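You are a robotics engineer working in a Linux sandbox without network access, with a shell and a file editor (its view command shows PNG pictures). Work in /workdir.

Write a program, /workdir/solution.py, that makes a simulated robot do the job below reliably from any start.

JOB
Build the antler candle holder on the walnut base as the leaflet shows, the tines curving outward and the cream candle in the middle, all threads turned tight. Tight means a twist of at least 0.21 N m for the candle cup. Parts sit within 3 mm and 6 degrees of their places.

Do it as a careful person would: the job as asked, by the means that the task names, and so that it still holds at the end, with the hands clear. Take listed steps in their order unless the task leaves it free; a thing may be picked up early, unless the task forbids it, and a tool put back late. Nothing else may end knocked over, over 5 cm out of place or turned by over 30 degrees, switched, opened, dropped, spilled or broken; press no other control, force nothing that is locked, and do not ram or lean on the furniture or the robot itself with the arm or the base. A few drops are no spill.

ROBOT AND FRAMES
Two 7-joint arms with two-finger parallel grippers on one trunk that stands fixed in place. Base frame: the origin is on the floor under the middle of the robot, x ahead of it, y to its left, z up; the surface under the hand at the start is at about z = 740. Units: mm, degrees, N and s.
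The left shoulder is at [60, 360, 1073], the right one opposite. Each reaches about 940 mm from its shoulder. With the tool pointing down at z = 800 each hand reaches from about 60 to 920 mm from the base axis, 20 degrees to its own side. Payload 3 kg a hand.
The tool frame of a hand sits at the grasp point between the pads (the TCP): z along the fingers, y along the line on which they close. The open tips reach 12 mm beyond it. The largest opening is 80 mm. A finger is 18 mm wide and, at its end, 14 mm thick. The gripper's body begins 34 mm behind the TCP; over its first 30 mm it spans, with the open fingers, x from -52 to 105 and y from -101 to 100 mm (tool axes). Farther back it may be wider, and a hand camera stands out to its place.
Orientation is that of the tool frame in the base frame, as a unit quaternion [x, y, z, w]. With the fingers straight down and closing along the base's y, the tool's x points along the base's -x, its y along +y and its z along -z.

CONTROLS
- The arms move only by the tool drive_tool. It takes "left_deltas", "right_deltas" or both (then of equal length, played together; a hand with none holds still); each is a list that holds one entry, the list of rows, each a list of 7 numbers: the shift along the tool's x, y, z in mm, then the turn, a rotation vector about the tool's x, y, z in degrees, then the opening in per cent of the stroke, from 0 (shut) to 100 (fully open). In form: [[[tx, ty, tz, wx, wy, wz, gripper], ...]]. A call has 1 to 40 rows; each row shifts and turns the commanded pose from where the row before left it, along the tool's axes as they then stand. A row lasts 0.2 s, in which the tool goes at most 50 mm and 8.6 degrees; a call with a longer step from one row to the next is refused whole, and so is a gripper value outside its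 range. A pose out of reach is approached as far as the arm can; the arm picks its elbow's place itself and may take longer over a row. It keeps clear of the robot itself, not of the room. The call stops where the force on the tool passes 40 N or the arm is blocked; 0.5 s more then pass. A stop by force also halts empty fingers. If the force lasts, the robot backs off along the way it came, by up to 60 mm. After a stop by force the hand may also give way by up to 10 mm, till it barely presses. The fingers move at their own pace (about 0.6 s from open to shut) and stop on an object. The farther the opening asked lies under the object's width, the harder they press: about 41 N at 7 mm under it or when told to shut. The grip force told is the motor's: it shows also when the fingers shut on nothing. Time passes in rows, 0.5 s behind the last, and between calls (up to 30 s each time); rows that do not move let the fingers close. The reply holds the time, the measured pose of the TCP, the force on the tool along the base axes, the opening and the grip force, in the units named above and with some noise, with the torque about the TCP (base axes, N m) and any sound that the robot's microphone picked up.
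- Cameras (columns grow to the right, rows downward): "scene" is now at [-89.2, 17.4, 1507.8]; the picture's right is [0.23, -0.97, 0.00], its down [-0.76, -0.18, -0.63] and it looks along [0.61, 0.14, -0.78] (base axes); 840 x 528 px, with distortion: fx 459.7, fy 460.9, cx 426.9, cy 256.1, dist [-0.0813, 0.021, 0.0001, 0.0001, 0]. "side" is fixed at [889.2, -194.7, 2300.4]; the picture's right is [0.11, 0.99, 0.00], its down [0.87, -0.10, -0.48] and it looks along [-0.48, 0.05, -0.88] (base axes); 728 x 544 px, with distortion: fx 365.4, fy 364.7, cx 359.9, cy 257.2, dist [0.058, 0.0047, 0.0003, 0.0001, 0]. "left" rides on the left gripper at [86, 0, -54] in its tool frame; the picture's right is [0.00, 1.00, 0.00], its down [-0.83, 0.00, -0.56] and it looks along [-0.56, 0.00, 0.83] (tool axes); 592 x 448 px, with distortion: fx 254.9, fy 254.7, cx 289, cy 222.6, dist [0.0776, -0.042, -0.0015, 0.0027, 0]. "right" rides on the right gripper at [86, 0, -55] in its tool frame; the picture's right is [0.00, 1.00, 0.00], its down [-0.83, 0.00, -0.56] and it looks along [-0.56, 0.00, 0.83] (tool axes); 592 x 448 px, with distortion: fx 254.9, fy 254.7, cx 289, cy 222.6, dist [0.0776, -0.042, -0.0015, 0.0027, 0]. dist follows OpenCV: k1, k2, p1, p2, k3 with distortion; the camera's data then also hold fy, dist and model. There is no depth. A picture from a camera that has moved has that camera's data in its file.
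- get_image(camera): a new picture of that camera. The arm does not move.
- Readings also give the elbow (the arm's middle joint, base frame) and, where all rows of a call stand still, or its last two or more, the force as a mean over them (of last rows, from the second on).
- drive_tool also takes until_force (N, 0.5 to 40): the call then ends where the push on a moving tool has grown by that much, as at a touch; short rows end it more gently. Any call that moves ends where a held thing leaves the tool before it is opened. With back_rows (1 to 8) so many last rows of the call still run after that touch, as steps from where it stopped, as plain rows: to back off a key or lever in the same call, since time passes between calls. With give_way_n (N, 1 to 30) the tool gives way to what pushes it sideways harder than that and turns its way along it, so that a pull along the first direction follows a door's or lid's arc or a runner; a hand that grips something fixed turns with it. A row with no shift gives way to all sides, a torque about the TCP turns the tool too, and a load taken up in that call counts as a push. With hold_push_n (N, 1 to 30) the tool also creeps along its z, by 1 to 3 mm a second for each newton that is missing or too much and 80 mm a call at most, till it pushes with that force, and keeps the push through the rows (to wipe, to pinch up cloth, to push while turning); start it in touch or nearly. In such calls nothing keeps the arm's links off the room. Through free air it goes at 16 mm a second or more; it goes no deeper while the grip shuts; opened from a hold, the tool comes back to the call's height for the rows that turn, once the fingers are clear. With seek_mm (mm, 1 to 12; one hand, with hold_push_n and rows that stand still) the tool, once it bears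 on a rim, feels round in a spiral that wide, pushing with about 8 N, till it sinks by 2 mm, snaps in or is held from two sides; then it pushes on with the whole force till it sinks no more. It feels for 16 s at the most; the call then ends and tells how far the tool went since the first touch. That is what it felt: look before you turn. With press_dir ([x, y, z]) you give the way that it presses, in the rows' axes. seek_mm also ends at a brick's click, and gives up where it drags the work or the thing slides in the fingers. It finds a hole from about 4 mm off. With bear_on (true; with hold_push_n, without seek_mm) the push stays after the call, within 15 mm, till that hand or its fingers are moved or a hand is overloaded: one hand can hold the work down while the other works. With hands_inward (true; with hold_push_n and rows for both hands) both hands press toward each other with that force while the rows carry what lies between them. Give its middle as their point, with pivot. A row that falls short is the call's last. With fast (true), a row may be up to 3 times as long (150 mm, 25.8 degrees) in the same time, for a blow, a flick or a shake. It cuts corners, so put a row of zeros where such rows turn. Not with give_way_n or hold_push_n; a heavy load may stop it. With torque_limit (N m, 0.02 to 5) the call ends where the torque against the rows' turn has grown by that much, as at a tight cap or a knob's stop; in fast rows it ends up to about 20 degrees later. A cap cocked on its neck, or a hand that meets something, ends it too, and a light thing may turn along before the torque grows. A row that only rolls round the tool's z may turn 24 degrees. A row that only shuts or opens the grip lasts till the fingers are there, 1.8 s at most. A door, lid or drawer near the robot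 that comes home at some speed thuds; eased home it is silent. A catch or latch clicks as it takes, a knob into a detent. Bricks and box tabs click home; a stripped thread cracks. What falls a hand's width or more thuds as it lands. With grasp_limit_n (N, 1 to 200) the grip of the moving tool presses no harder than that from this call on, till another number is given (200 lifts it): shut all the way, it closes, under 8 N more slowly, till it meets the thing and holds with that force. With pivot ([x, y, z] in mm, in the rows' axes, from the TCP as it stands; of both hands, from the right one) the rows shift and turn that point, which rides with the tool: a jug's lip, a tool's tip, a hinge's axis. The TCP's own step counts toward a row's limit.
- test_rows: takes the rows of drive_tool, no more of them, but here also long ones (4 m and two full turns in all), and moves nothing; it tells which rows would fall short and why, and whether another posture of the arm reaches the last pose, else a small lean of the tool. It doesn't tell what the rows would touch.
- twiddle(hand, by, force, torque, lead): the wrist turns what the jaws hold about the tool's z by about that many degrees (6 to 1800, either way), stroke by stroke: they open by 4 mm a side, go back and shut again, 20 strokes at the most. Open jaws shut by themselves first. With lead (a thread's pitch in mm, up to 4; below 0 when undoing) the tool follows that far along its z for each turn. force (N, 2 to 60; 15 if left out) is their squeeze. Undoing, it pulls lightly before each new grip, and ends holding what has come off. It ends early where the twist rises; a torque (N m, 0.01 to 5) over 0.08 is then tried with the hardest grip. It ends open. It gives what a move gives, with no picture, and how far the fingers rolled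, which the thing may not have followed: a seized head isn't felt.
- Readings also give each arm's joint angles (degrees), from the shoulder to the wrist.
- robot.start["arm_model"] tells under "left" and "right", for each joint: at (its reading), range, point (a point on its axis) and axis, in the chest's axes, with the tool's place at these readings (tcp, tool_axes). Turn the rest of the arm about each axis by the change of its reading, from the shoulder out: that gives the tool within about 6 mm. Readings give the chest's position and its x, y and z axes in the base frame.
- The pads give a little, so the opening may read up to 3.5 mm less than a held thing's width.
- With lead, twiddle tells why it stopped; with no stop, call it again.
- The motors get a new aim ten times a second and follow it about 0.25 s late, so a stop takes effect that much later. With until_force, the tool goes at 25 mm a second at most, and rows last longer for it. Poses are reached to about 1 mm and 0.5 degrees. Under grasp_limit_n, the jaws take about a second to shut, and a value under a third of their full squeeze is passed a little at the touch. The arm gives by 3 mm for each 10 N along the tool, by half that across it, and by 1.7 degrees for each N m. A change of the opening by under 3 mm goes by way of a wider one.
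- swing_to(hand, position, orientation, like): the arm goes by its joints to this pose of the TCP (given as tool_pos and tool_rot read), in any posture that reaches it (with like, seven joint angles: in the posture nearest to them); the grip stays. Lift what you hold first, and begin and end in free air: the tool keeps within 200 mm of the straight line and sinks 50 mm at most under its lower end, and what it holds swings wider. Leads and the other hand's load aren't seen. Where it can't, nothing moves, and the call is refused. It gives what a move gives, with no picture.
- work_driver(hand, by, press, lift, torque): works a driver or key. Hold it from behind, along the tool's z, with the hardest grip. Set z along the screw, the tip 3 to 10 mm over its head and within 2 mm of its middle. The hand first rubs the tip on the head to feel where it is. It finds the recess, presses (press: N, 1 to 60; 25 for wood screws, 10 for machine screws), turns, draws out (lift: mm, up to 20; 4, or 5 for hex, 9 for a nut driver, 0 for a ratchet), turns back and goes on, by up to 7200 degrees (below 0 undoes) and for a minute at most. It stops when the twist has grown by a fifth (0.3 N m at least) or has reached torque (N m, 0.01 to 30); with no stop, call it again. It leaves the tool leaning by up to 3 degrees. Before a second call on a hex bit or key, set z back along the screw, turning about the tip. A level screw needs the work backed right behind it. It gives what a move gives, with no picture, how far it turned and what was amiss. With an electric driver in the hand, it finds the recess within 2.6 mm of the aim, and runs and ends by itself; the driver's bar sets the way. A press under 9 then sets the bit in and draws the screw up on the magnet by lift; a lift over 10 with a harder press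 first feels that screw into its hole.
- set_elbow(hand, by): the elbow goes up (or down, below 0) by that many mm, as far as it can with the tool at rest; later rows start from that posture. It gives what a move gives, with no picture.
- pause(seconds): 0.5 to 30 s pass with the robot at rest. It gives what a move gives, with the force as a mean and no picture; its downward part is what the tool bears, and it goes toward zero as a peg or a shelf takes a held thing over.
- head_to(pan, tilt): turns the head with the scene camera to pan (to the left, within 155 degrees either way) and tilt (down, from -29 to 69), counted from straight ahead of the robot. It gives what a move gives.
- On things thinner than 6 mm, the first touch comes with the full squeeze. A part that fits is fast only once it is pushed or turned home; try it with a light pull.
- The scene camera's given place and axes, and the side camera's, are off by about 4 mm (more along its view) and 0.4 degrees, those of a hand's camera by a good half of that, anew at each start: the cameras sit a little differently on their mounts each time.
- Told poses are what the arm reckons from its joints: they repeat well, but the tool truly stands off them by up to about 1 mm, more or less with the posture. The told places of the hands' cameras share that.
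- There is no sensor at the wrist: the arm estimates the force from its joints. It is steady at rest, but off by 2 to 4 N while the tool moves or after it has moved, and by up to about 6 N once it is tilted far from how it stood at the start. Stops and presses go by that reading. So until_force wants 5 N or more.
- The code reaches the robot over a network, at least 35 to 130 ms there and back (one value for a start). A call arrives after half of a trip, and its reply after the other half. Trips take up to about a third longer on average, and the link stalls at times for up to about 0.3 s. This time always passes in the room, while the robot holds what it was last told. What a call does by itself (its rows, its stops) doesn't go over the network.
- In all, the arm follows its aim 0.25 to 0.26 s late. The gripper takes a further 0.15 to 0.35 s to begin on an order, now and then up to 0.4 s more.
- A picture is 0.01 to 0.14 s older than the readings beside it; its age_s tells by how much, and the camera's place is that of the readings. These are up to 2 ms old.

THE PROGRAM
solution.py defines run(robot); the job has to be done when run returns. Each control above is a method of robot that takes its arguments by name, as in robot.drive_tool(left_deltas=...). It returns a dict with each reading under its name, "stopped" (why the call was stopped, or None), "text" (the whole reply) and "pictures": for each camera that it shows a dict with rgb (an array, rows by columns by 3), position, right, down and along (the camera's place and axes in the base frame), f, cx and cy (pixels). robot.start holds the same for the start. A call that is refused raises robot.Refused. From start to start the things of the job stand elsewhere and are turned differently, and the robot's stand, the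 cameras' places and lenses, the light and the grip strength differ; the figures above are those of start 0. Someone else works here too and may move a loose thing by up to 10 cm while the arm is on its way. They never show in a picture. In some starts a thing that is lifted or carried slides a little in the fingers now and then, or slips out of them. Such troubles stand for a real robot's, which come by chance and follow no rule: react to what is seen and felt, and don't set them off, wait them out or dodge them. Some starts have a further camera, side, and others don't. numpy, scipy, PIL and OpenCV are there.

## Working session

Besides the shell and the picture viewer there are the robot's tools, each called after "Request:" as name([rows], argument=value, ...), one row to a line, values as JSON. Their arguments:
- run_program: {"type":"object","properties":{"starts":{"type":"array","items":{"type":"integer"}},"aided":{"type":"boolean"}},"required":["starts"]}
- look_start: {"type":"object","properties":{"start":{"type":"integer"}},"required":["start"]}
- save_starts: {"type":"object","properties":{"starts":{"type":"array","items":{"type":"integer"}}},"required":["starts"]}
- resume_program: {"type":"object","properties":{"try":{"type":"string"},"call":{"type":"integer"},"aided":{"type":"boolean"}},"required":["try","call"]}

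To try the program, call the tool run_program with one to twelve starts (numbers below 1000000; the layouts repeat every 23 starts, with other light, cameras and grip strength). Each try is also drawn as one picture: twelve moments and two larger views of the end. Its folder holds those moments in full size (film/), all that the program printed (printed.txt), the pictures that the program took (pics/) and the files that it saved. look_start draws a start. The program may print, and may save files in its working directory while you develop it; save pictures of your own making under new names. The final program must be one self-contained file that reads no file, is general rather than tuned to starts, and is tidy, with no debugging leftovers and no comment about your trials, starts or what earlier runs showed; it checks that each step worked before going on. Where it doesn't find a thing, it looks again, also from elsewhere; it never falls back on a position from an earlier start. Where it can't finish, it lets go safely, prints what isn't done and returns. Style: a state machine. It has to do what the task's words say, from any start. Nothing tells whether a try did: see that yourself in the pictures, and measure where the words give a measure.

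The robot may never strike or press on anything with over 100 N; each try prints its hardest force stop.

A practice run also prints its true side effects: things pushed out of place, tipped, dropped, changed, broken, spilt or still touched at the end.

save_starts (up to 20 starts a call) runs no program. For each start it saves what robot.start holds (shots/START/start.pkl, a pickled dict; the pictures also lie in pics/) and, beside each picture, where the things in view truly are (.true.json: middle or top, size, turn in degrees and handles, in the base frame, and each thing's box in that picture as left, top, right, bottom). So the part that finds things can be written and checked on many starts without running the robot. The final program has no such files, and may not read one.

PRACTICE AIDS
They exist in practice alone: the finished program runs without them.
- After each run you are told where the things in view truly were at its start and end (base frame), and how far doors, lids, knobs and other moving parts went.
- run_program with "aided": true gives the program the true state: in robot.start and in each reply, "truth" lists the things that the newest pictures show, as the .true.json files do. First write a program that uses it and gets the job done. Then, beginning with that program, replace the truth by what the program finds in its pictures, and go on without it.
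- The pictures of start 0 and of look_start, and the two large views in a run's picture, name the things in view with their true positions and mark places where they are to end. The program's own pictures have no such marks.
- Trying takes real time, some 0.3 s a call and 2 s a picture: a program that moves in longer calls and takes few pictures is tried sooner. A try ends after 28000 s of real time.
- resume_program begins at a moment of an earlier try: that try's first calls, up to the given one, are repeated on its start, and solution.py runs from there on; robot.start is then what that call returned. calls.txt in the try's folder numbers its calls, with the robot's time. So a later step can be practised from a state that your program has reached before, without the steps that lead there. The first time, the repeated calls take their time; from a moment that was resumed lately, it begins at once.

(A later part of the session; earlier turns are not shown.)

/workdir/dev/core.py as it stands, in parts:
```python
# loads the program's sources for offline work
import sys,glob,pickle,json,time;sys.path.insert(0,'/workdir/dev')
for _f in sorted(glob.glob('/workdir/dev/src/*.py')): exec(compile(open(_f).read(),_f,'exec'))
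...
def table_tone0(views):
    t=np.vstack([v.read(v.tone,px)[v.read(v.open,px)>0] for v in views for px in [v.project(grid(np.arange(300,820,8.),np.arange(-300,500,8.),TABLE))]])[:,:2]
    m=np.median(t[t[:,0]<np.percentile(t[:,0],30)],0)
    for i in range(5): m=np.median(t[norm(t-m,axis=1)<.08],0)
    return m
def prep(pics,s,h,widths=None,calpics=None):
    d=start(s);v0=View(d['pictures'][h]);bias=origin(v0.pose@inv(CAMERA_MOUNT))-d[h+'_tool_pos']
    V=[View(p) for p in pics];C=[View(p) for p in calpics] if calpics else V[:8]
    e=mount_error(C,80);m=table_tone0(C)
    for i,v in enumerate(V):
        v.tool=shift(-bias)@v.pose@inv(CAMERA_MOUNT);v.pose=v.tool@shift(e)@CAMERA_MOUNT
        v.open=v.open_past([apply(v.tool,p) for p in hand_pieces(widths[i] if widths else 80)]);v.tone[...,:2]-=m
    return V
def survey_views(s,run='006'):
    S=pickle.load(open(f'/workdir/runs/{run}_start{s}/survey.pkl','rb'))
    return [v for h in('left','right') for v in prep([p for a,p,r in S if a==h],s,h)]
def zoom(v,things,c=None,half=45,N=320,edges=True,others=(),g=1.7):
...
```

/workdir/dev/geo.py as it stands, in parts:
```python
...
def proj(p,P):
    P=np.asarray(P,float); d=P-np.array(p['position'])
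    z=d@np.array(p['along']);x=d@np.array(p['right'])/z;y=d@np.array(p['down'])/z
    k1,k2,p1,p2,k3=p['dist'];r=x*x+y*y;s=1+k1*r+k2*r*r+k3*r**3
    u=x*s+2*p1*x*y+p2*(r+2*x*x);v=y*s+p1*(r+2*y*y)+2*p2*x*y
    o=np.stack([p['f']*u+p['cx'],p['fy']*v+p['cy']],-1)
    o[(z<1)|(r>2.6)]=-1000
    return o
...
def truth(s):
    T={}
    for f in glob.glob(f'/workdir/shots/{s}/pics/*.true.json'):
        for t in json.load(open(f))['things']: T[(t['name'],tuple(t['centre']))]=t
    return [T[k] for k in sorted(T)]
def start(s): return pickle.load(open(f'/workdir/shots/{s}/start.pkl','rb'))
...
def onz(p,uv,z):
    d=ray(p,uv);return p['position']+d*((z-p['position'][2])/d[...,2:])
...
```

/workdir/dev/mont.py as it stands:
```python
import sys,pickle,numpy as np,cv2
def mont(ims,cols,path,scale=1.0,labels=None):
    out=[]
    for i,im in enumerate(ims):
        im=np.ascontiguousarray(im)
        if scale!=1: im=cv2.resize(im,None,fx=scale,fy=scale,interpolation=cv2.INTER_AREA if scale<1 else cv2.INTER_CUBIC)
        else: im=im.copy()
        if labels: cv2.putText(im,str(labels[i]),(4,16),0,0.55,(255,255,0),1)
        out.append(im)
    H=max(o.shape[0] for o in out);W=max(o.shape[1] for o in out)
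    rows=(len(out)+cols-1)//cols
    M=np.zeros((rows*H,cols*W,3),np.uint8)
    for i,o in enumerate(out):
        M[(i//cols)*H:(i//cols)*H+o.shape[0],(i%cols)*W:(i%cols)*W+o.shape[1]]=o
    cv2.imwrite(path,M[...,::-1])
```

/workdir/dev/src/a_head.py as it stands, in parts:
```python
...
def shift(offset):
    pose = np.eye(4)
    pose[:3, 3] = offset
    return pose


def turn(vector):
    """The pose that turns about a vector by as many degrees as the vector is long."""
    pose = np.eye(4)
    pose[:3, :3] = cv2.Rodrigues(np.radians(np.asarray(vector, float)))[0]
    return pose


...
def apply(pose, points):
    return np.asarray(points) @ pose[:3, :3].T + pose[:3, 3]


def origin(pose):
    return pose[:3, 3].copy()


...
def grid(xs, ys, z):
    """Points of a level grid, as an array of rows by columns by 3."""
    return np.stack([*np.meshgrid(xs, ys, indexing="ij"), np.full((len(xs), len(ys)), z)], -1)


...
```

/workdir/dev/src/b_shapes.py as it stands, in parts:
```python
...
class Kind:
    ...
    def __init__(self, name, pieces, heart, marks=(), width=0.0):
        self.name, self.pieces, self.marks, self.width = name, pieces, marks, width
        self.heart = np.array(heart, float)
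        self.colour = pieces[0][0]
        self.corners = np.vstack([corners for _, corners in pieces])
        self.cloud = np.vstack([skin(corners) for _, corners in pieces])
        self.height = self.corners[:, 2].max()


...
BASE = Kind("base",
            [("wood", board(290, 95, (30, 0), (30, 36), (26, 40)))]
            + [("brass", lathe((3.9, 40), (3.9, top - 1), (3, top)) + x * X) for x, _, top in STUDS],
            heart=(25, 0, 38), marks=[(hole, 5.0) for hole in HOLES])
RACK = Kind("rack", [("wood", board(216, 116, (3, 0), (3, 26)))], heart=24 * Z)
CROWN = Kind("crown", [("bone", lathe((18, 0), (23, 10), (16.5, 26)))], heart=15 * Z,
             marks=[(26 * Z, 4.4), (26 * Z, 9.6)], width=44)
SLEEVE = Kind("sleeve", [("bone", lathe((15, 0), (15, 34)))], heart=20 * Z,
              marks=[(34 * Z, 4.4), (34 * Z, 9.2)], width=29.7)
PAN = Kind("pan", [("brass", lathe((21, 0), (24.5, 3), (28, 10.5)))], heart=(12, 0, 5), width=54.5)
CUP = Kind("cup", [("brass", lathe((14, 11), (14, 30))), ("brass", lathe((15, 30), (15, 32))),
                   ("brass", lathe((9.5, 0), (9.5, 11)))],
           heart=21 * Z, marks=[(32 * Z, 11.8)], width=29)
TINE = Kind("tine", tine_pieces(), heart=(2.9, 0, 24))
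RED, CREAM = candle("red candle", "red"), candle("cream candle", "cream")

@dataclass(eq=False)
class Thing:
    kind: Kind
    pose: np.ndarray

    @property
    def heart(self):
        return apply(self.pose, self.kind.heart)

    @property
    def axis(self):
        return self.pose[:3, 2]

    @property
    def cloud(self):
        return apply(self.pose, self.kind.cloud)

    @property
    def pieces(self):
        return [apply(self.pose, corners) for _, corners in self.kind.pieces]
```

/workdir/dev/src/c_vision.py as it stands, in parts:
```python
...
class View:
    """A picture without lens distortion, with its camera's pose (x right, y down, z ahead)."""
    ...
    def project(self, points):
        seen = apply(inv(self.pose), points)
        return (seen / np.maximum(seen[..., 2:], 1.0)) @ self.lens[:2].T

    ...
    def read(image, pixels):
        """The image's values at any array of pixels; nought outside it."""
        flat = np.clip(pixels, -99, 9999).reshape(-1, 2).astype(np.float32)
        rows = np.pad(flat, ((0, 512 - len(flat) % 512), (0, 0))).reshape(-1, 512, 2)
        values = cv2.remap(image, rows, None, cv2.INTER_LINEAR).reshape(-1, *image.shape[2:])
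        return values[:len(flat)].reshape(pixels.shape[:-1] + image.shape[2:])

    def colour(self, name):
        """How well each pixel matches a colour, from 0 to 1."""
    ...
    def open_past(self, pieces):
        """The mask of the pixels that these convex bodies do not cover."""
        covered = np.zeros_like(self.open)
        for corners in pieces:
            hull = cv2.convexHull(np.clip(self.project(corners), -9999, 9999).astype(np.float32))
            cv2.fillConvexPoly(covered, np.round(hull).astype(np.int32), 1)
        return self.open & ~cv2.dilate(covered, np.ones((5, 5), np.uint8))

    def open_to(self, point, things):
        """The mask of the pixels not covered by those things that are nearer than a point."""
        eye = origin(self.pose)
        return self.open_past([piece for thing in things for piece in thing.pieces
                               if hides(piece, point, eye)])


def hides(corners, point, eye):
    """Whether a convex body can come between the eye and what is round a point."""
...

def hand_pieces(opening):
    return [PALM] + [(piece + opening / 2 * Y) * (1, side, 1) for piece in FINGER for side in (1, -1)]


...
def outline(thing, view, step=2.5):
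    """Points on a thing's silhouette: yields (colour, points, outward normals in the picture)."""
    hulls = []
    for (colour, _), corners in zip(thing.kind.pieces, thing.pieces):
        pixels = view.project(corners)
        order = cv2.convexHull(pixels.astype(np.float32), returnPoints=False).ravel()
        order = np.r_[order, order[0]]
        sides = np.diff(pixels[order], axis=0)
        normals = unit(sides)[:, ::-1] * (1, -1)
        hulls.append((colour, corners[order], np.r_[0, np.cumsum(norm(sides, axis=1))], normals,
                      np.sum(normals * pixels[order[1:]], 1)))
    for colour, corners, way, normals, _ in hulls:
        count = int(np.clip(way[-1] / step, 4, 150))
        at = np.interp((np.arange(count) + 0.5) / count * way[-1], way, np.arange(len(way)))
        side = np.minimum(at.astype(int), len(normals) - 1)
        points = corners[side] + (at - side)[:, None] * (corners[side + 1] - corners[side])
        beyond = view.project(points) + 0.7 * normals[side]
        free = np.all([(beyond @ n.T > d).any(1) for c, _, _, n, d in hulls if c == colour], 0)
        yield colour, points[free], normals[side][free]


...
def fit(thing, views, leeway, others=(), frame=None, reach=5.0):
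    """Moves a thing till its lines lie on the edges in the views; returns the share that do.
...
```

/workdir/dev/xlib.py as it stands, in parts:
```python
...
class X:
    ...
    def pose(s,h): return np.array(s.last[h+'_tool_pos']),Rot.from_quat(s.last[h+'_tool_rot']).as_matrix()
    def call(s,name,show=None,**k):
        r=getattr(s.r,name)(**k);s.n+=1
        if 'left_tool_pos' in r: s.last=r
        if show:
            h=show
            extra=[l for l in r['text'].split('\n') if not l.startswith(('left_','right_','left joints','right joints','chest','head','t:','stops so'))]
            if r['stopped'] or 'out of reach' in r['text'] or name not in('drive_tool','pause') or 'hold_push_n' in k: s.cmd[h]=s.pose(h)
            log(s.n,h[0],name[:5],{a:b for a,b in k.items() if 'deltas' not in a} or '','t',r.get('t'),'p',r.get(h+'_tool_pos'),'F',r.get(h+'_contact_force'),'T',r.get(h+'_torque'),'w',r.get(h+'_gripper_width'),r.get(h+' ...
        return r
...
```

View /workdir/v/a.png

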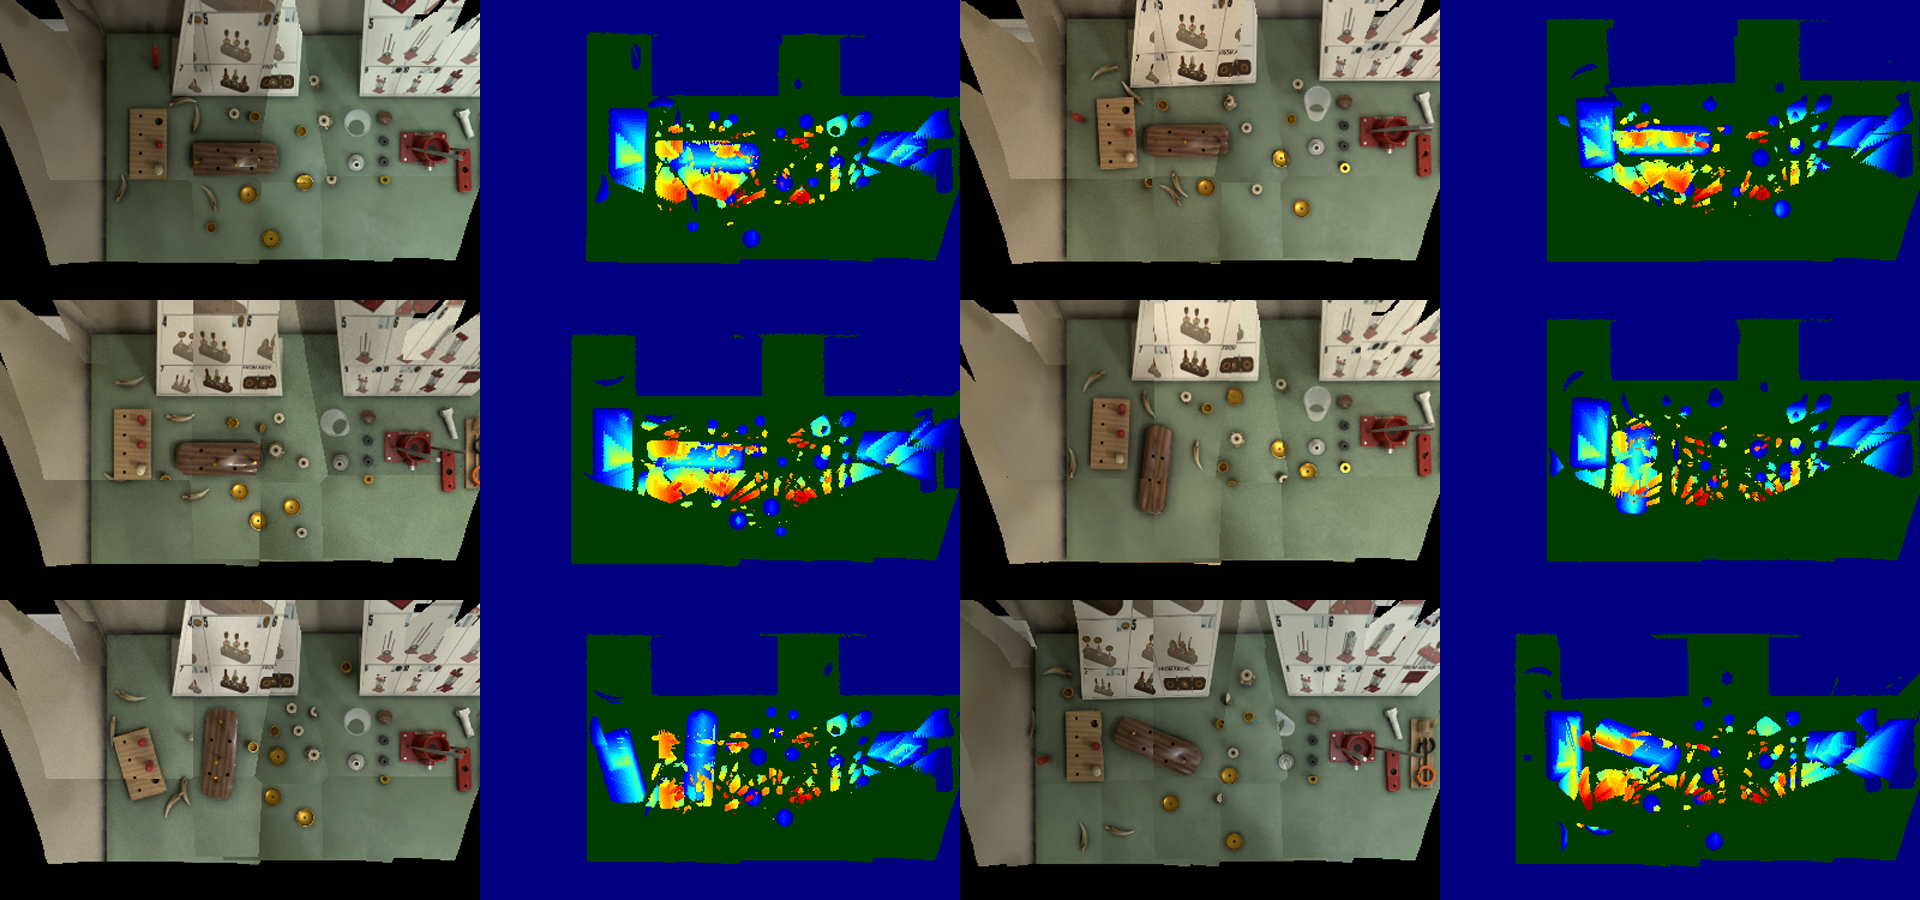

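```bash
cd /workdir/dev && python - <<'E'
s=open('src/b_shapes.py').read()
s=s.replace('''        self.height = self''','''        self.faces = [ConvexHull(corners).equations for _, corners in pieces]
        self.height = self''')
s=s.replace('''class Thing:
    kind: Kind
    pose: np.ndarray
''','''class Thing:
    """A part at a pose. What is below the height sunk, along its own axis, is in a hole."""

    kind: Kind
    pose: np.ndarray
    sunk: float = -np.inf
''')
s+='''
    def moved(self, motion):
        return Thing(self.kind, motion @ self.pose, self.sunk)

    def pieces_before(self, point, eye):
        """The pieces that can come between the eye and what lies round a point."""
        own_point, own_eye = apply(inv(self.pose), [point, eye])
        for corners, faces in zip(self.pieces, self.kind.faces):
            facing = faces[np.argmax(faces @ np.r_[own_point, 1]), :3]
            if corners[:, 2].min() > point[2] or facing @ (own_eye - own_point) < 0:
                yield corners

    def overlap(self, other):
        """The share of this thing that coincides with the other."""
        if norm(self.heart - other.heart) > 200:
            return 0.0
        return np.mean(cKDTree(other.cloud).query(self.cloud[::3])[0] < 5)


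def laid(kind, tilt, yaws, floor=TABLE, sunk=-np.inf):
    """A part resting on a floor with its heart over the origin, at each of several yaws."""
    things = [Thing(kind, turn(yaw * Z) @ tilt, sunk) for yaw in yaws]
    return [t.moved(shift(np.r_[-t.heart[:2], floor - apply(t.pose, kind.corners)[:, 2].min()]))
            for t in things]


def tine_lying(side):
    """How a tine lies on either side, with its tip down on the table."""
    return turn(13 * Y) @ turn(90 * side * X)
'''
open('src/b_shapes.py','w').write(s)
s=open('src/c_vision.py').read()
a=s.index('        eye = origin(self.pose)');b=s.index('def hand_pieces')
s=s[:a]+'''        eye = origin(self.pose)
        return self.open_past([piece for thing in things if norm(thing.heart - point) < 260
                               for piece in thing.pieces_before(point, eye)])


'''+s[b:]
s=s.replace('''        yield colour, points[free]''','''        free &= (points - origin(thing.pose)) @ thing.axis > thing.sunk
        yield colour, points[free]''')
s+='''

def likeness(thing, views, masks, offsets=np.zeros((1, 3))):
    """How well the colours bear out the thing's silhouette at each offset: 1 at best."""
    total = count = shown = 0
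    for view, mask in zip(views, masks):
        lines = [line[1:] for line in outline(thing, view, 4.0) if line[0] == thing.kind.colour]
        points, normals = (np.concatenate(column) for column in zip(*lines))
        slide = view.project(thing.heart + offsets) - view.project(thing.heart)
        pixels = view.project(points) + slide[:, None]
        margin = normals * max(2.0, 2.5 * view.lens[0, 0] / apply(inv(view.pose), thing.heart)[2])
        inner, outer = pixels - margin, pixels + 1.4 * margin
        own, table = view.colour(thing.kind.colour), view.colour("table")
        seen = view.read(mask, inner) * view.read(mask, outer)
        score = view.read(own, inner) * (1 - 0.8 * view.read(own, outer)) - view.read(table, inner)
        total, count, shown = total + (seen * score).sum(1), count + seen.sum(1), max(shown, len(points))
    return total / np.maximum(count, 0.6 * shown + 1)


def best_views(point, views, others, count=4):
    """The nearest views in which a point is not hidden."""
    showing = (view for view in sorted(views, key=lambda v: norm(origin(v.pose) - point))
               if view.read(view.open, view.project(point))
               and view.read(view.open_to(point, others), view.project(point)))
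    return list(itertools.islice(showing, count))


def search(rests, views, places, allowed, others, leeway):
    """Looks for a part in any of its resting poses at the allowed places of a grid.

    Returns (confidence, thing) for each likely spot, the best first.
    """
    kind = rests[0].kind
    hearts = places * (1, 1, 0) + rests[0].heart[2] * Z
    seen, own, table = np.sum([[view.read(view.open * share, pixels) for share in
                                (np.float32(1), view.colour(kind.colour), view.colour("table"))]
                               for view in views for pixels in [view.project(hearts)]], 0)
    seeds = allowed & (own > 0.4 * seen) & (table < 0.25 * seen)
    labels, count = ndimage.label(ndimage.binary_erosion(seeds, iterations=9 if kind.colour == "wood" else 1))
    found = []
    for label in range(1, count + 1):
        spots = hearts[labels == label]
        centre = spots[np.argmin(norm(spots - spots.mean(0), axis=1))]
        near = best_views(centre, views, others)
        if len(spots) < 3 or not near:
            continue
        masks = [view.open_to(centre, others) for view in near]
        offsets = (spots - centre)[::1 + len(spots) // 500]
        guesses = []
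        for rest in rests:
            thing = rest.moved(shift(centre * (1, 1, 0)))
            scores = likeness(thing, near[:3], masks, offsets)
            guesses.append((scores.max(), thing.moved(shift(offsets[scores.argmax()]))))
        guesses.sort(key=lambda guess: -guess[0])
        for score, thing in guesses[:8 if kind is TINE else 2]:
            if score > max(0.2, 0.6 * guesses[0][0]):
                edges = fit(thing, near, leeway, others)
                found.append(((edges + likeness(thing, near, masks)[0]) / 2, thing))
                thing.dbg = (round(float(score), 2), round(float(edges), 2), len(near))
    return sorted(found, key=lambda find: -find[0])
'''
open('src/c_vision.py','w').write(s)
E
cat > /tmp/a.py <<'E'
import sys;sys.path.insert(0,'/workdir/dev')
from core import *
xs=np.arange(240,1100,2.5);ys=np.arange(-560,800,2.5);G=grid(xs,ys,TABLE)
NM={'sleeve':'sleeve','red candle':'candle','cream candle':'candle','cup':'cup','pan':'pan','crown':'crown','base':'base','tine':'tine','rack':'rack'}
ims=[]
for s in map(int,sys.argv[1:]):
    V=survey_views(s);T=truth(s);print('==',s)
    green=np.max([v.read(v.colour('table')*v.open,v.project(G)) for v in V],0)>.7
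    edge=ys[green.mean(0)>.25].max()
    big=ndimage.binary_opening(~green,np.ones((70,70)),border_value=1) if 0 else cv2.morphologyEx((~green).astype(np.uint8),cv2.MORPH_OPEN,np.ones((71,71),np.uint8))>0
    ok=~big&(G[...,1]<edge+10);things=[];I=np.eye(4)
    for kind,rests,n,lee in((BASE,laid(BASE,I,range(0,180,5)),1,[5,5,.5,0,0,5]),(RACK,laid(RACK,I,range(0,180,5)),1,[5,5,.5,0,0,5]),(RED,laid(RED,I,[0],743,21),2,[4,4,2,0,0,0]),(CREAM,laid(CREAM,I,[0],743,21),1,[4,4,2,0,0,0]),
        *[(k,laid(k,I,[0]),n,[3,3,.3,0,0,0]) for k,n in((PAN,3),(CUP,3),(SLEEVE,3),(CROWN,1))],(TINE,[t for sd in(1,-1) for t in laid(TINE,tine_lying(sd),range(0,360,15))],4,[4,4,3,6,6,10])):
        t0=time.time();F=search(rests,V,G,ok,things,lee);out=[];got=[]
        for c,t in F:
            if any(t.overlap(o)>.4 for o in got): continue
            got.append(t);P=t.cloud;ctr=apply(t.pose,(kind.corners.min(0)+kind.corners.max(0))/2)
            d=min([norm(ctr-x['centre']) for x in T if x['name'].endswith(NM[kind.name])]+[999])
            if len(got)<=n+2: out.append('%.2f%s%s'%(c,str(t.dbg).replace(' ','').replace('0.','.'),'e%.1f'%d if d<20 else '@%d,%d'%tuple(ctr[:2]))+(' |' if len(got)==n else ''))
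        things+=got[:n];print('%-6s %.0fs'%(kind.name[:6],time.time()-t0),*out)
        if kind is TINE: ims+=[zoom(best_views(t.heart,V,[o for o in things if o is not t]+[])[0],[t],half=70,N=240,others=things) for t in got[:4]]
pickle.dump(ims,open('/tmp/ims%s.pkl'%sys.argv[1],'wb'))
E
export OMP_NUM_THREADS=1 OPENBLAS_NUM_THREADS=1; python /tmp/a.py 0 4 7 >/tmp/o1 2>&1 & python /tmp/a.py 8 20 21 >/tmp/o2 2>&1; wait; cat /tmp/o1 /tmp/o2; python -c "
import pickle;from mont import mont
mont(pickle.load(open('/tmp/ims0.pkl','rb'))+pickle.load(open('/tmp/ims8.pkl','rb')),8,'/workdir/v/a.png')"
```

```text
== 0
base   3s 0.88(.48,.85,4)e0.6 | 0.19(.29,.18,4)@623,392
rack   1s 0.47(.62,.53,4)@645,401 |
red ca 0s 0.92(.99,.84,4)e1.2 0.73(.96,.69,4)e2.8 | 0.41(.55,.4,3)@629,-511 0.23(.21,.25,1)@1089,-378
cream  0s 0.98(.9,.96,4)e3.0 | 0.28(.4,.18,4)@828,231 0.24(.34,.11,2)@1032,-117
pan    0s 0.95(.96,.92,4)e1.1 0.91(.98,.9,4)e1.1 0.90(.89,.86,3)e1.5 |
cup    0s 0.86(.95,.77,4)@705,-104 0.86(.94,.81,3)e0.3 0.84(.93,.73,4)@752,54 | 0.46(.48,.45,3)@542,-380 0.31(.47,.22,4)@525,-119
sleeve 1s 0.94(.88,.93,4)e2.4 0.92(.94,.91,4)e1.3 0.91(.94,.87,4)e2.9 | 0.46(.53,.48,4)@741,-186 0.31(.45,.19,3)@754,-376
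crown  1s 0.86(.93,.77,4)e2.4 | 0.44(.62,.32,4)@751,-383 0.35(.49,.22,3)@762,441
tine   9s 0.95(.85,.94,3)e2.3 0.94(.95,.91,2)e4.4 0.82(.8,.81,4)e2.6 0.81(.91,.88,4)e3.4 | 0.40(.46,.31,3)@1041,-285 0.38(.45,.31,2)@1035,483
== 4
base   4s 0.90(.53,.92,4)e1.2 | 0.20(.21,.19,4)@662,363
rack   1s 0.77(.67,.77,4)@701,374 |
red ca 0s 0.96(1.0,.92,4)e1.1 0.95(.96,.9,4)e1.8 | 0.57(.82,.43,2)@735,-521
cream  0s 0.97(.89,.96,4)e2.3 | 0.36(.41,.27,2)@969,336 0.26(.43,.16,4)@858,241
pan    0s 0.99(1.0,.98,4)e1.8 0.95(.95,.91,4)e0.8 0.89(.95,.79,3)e1.7 |
cup    1s 0.84(.92,.74,4)@787,213 0.84(.92,.75,4)e2.4 0.82(.9,.71,4)@745,-212 | 0.41(.47,.37,4)@594,-378 0.39(.53,.27,3)@439,-237
sleeve 1s 0.98(.95,.98,3)e1.5 0.96(.93,.94,4)e1.3 0.93(.98,.88,4)e1.7 | 0.56(.57,.52,4)@798,-3 0.38(.6,.22,2)@626,326
crown  1s 0.85(.94,.72,4)e0.8 | 0.39(.63,.26,4)@805,-383 0.38(.54,.26,2)@641,331
tine   17s 0.92(.87,.91,3)e3.6 0.90(.77,.91,4)e3.4 0.86(.9,.85,4)e2.8 0.45(.52,.38,2)@1082,501 | 0.39(.52,.3,2)@1081,-268 0.38(.51,.29,2)@1081,-125
== 7
base   2s 0.89(.73,.88,4)e0.6 | 0.17(.33,.19,4)@623,441
rack   1s 0.43(.58,.52,4)@631,452 |
red ca 0s 0.90(.96,.83,4)e1.3 0.89(.95,.8,4)e1.0 | 0.39(.5,.34,2)@656,-482 0.26(.3,.27,2)@538,-543
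cream  0s 0.96(.89,.94,4)e2.8 | 0.30(.38,.19,2)@1027,-41 0.30(.4,.23,4)@824,275
pan    0s 0.93(.92,.87,3)e1.3 0.92(.98,.86,4)e0.2 0.90(.95,.82,4)e1.2 |
cup    1s 0.84(.87,.73,4)@716,23 0.84(.93,.73,4)@733,121 0.83(.85,.75,4)e0.3 | 0.41(.37,.39,3)@543,-327 0.34(.47,.27,4)@493,101
sleeve 1s 0.98(.96,.98,3)e1.7 0.92(.97,.89,4)e0.9 0.91(.87,.89,4)e0.9 | 0.36(.51,.24,3)@571,407 0.35(.59,.35,4)@643,-21
crown  1s 0.79(.9,.68,4)e0.6 | 0.39(.64,.27,4)@753,-330 0.38(.55,.24,3)@760,493
tine   13s 0.91(.95,.89,4)e2.3 0.89(.9,.86,3)e4.2 0.89(.91,.86,4)e3.5 0.44(.47,.38,2)@1030,558 | 0.41(.45,.34,2)@1043,-193 0.38(.48,.29,2)@1044,405
== 8
base   2s 0.84(.57,.87,4)e1.1 |
rack   1s 0.79(.42,.77,4)@698,395 |
red ca 0s 0.91(.97,.83,4)e1.2 0.90(.94,.82,4)e1.6 | 0.58(.71,.44,2)@736,-519
cream  0s 0.98(.89,.96,4)e3.2 | 0.25(.42,.13,4)@875,232 0.18(.35,.04,2)@1087,-173
pan    0s 0.95(.97,.93,4)e1.8 0.94(.87,.9,4)e2.6 0.93(.9,.9,4)e1.1 |
cup    1s 0.83(.88,.7,4)@778,77 0.80(.85,.7,4)e2.0 0.78(.8,.73,4)@537,-13 | 0.41(.47,.39,4)@594,-379 0.40(.56,.24,4)@808,-22
sleeve 1s 0.94(.95,.9,4)e0.9 0.90(.93,.88,4)e3.5 0.87(.95,.81,4)e1.5 | 0.43(.56,.27,3)@708,351 0.31(.41,.33,4)@688,-26
crown  0s 0.82(.92,.71,4)e3.0 | 0.42(.59,.21,3)@605,360 0.39(.61,.29,4)@805,-383
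tine   12s 0.93(.68,.9,4)e1.8 0.92(.77,.9,4)e1.5 0.86(.7,.88,4)e3.3 0.83(.87,.81,3)e4.2 | 0.53(.33,.69,1)@263,54 0.42(.45,.39,2)@1091,351
== 20
base   2s 0.75(.84,.84,4)e1.9 | 0.16(.35,.21,4)@562,408
rack   1s 0.35(.31,.46,4)@549,414 |
red ca 0s 0.88(.92,.84,4)e2.6 0.79(.88,.67,4)e2.0 | 0.43(.53,.4,3)@631,-518 0.20(.22,.23,1)@1094,-377
cream  0s 0.94(.97,.97,4)e4.6 | 0.41(.37,.38,2)@1012,-296 0.25(.29,.18,2)@1098,-41
pan    0s 0.98(.99,.97,4)e2.0 0.97(.94,.95,4)e2.1 0.90(.97,.89,3)e3.1 |
cup    1s 0.85(.98,.77,4)@904,-258 0.85(.89,.79,4)@659,60 0.84(.88,.77,4)e1.4 | 0.46(.47,.44,3)@544,-379 0.38(.47,.29,4)@476,-16
sleeve 1s 0.96(.97,.95,4)e1.8 0.96(.99,.95,4)e1.7 0.96(.95,.95,4)e1.6 | 0.50(.56,.43,4)@630,-145 0.33(.45,.22,4)@757,-376
crown  1s 0.83(.89,.74,4)e1.1 | 0.40(.57,.27,4)@755,-383 0.38(.53,.24,3)@519,366
tine   8s 0.94(.97,.93,4)e3.8 0.88(.48,.86,3)e2.1 0.72(.68,.68,3)e4.7 0.40(.53,.34,2)@1033,-145 | 0.39(.49,.3,2)@1046,-246 0.38(.38,.28,2)@951,549
== 21
base   2s 0.41(.39,.52,4)@625,146 | 0.24(.33,.23,4)@617,472
rack   1s 0.91(.65,.87,4)@658,481 |
red ca 0s 0.98(1.0,.97,4)e2.3 0.96(.96,.93,4)e1.8 | 0.41(.57,.34,4)@619,-398 0.28(.42,.2,2)@510,-504
cream  1s 0.97(.96,.96,4)e2.3 | 0.26(.37,.15,4)@818,416 0.23(.32,.16,4)@943,-195
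pan    0s 0.97(.9,.94,4)e1.3 0.96(.93,.91,4)e1.0 0.88(.79,.85,3)e1.7 |
cup    1s 0.92(.99,.87,4)e1.4 0.84(.94,.72,4)@749,-65 0.82(.93,.7,4)@729,35 | 0.45(.38,.4,4)@544,-278 0.27(.4,.18,3)@357,-22
sleeve 1s 0.96(.95,.99,4)e0.9 0.95(.98,.92,4)e0.9 0.93(.96,.91,4)e0.4 | 0.55(.64,.46,4)@875,-59 0.37(.48,.22,4)@587,437
crown  1s 0.85(.97,.73,4)e1.5 | 0.48(.7,.34,4)@754,-279 0.40(.57,.2,4)@567,441
tine   16s 0.95(.84,.95,3)e4.0 0.95(.86,.95,3)e2.9 0.76(.68,.74,4)e3.4 0.39(.51,.24,3)@1034,-215 | 0.39(.44,.36,3)@1034,-146 0.38(.38,.35,2)@732,-554
```

View /workdir/v/a.png

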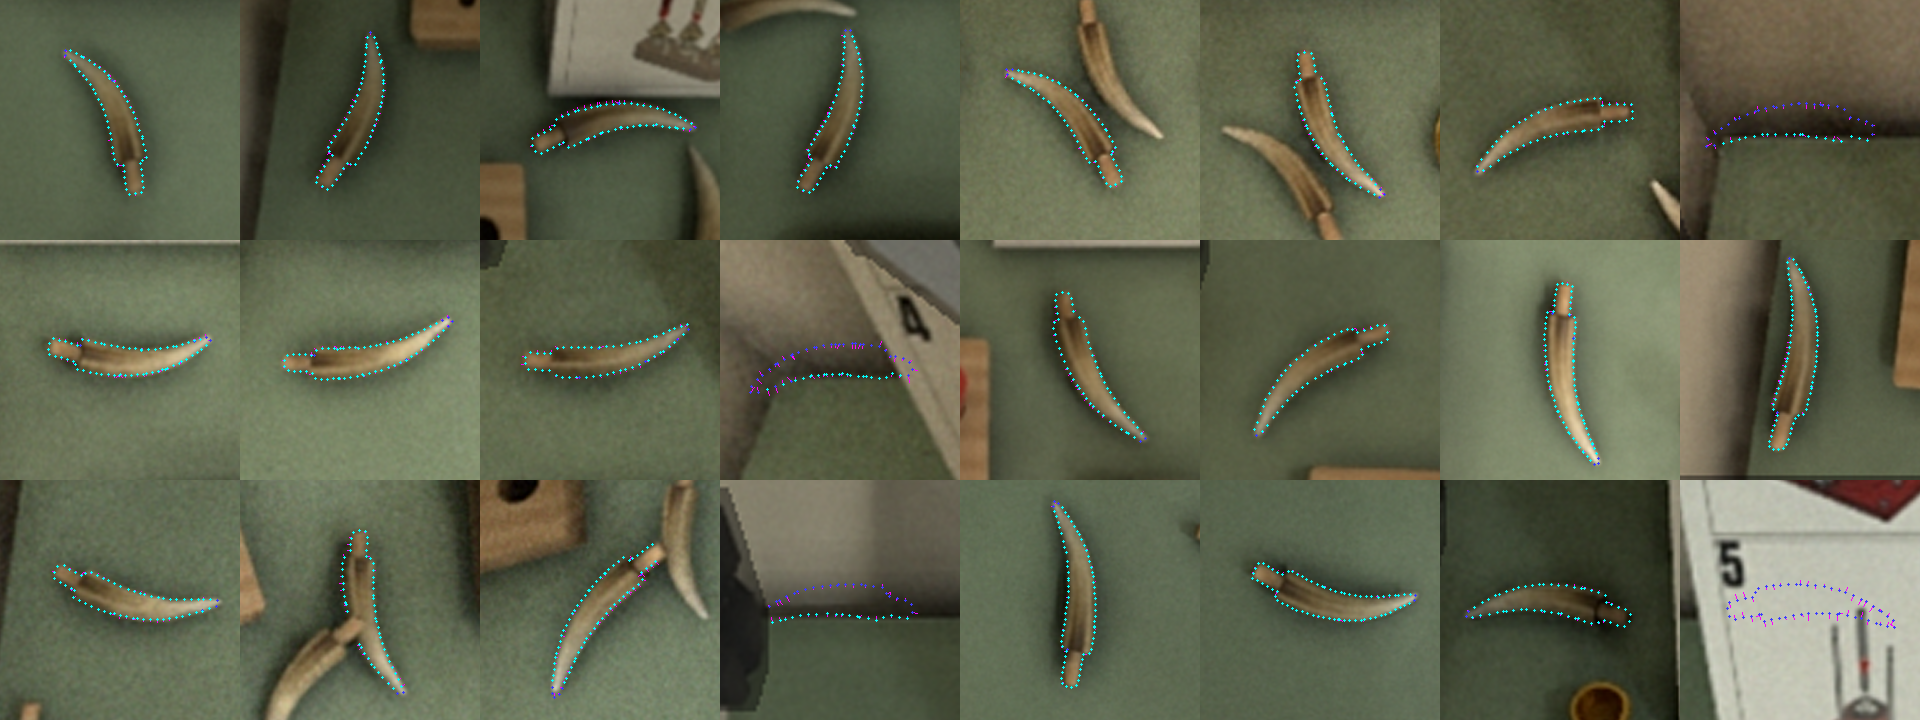

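```bash
cd /workdir/dev && cat > /tmp/b.py <<'E'
import sys;sys.path.insert(0,'/workdir/dev')
from core import *
import geo
P=np.array([[*start(s)['left_tool_pos'],*start(s)['right_tool_pos'],*start(s)['head pan, tilt'],*start(s)['chest position']] for s in range(40)]);print(P.min(0),P.max(0))
p=start(0)['pictures']['scene'];b=geo.onz(p,np.array([712,268.]),748);print(b,[(z,geo.proj(p,np.array([[b[0],b[1],z]]))[0].round()) for z in(900,950,1000)])
E=[]
for s in range(40):
    d=start(s);G=grid(np.arange(300,800,5.),np.arange(-300,1000,3.),TABLE);o=[]
    for c in('scene','left'):
        v=View(d['pictures'][c]);v.tone[...,:2]-=table_tone0([v]);g=v.read(v.colour('table')*v.open,v.project(G))>.7;o.append(g)
    E.append((s,*[int(G[0,g.mean(0)>.25,1].max()) for g in(o[0],o[1],o[0]|o[1])],int(d['left_tool_pos'][1]),int(d['right_tool_pos'][1])))
print(*[str(e).replace(' ','') for e in E[:23]]);print([E[i][3]-E[i-23][3] for i in range(23,40)])
E
python /tmp/b.py; grep -h "stopped\|out of reach" /workdir/runs/00[4-9]*/log.txt | sed 's/.*\] \[/[/' | cut -c1-260 | awk '!s[substr($0,1,30)]++' | head -8
```

```text
[ 343.1  274.6  991.9  406.  -141.4  996.6   -1.5   40.9   -0.2   -0.2 1072.8] [ 552.9  464.7 1102.   698.9   55.3 1096.9   29.7   57.3    0.2    0.3 1073.2]
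[ 616.93 -446.37  748.  ] [(900, array([749., 219.])), (950, array([764., 200.])), (1000, array([780., 179.]))]
(0,546,546,546,274,-67) (1,540,543,543,428,-18) (2,543,540,543,353,20) (3,549,534,549,378,-120) (4,537,543,543,345,-62) (5,555,540,555,339,-36) (6,588,591,591,363,-4) (7,585,588,588,377,-88) (8,540,540,540,388,-68) (9,543,540,543,403,-48) (10,591,594,594,403,-130) (11,639,639,639,434,-66) (12,546,543,546,395,3) (13,549,546,549,327,-20) (14,546,543,546,386,-43) (15,543,540,543,423,-46) (16,552,540,552,356,-73) (17,576,591,591,464,-1) (18,552,540,552,309,-40) (19,750,738,750,412,55) (20,555,540,555,422,-128) (21,648,642,648,381,-102) (22,594,591,594,464,-52)
[0, 0, 3, 3, 0, -12, 3, 6, 0, 9, 3, 6, 6, -3, -3, 9, -9]
["stopped in row 12 (left hand): the force on the tool changed by as much as was asked; the commanded pose now lies on the row's line, as far along as the tool got"]
["stopped in row 17 (left hand): the force on the tool changed by as much as was asked; the commanded pose now lies on the row's line, as far along as the tool got"]
["stopped in row 18 (left hand): the force on the tool changed by as much as was asked; the commanded pose now lies on the row's line, as far along as the tool got"]
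["stopped in row 11 (left hand): the force on the tool changed by as much as was asked; the commanded pose now lies on the row's line, as far along as the tool got"]
["stopped in row 10 (left hand): the force on the tool changed by as much as was asked; the commanded pose now lies on the row's line, as far along as the tool got"]
["stopped in row 20 (left hand): the force on the tool changed by as much as was asked; the commanded pose now lies on the row's line, as far along as the tool got"]
["stopped in row 18 (right hand): the force on the tool changed by as much as was asked; the commanded pose now lies on the row's line, as far along as the tool got"]
["stopped in row 8 (right hand): the force on the tool changed by as much as was asked; the commanded pose now lies on the row's line, as far along as the tool got"]
```

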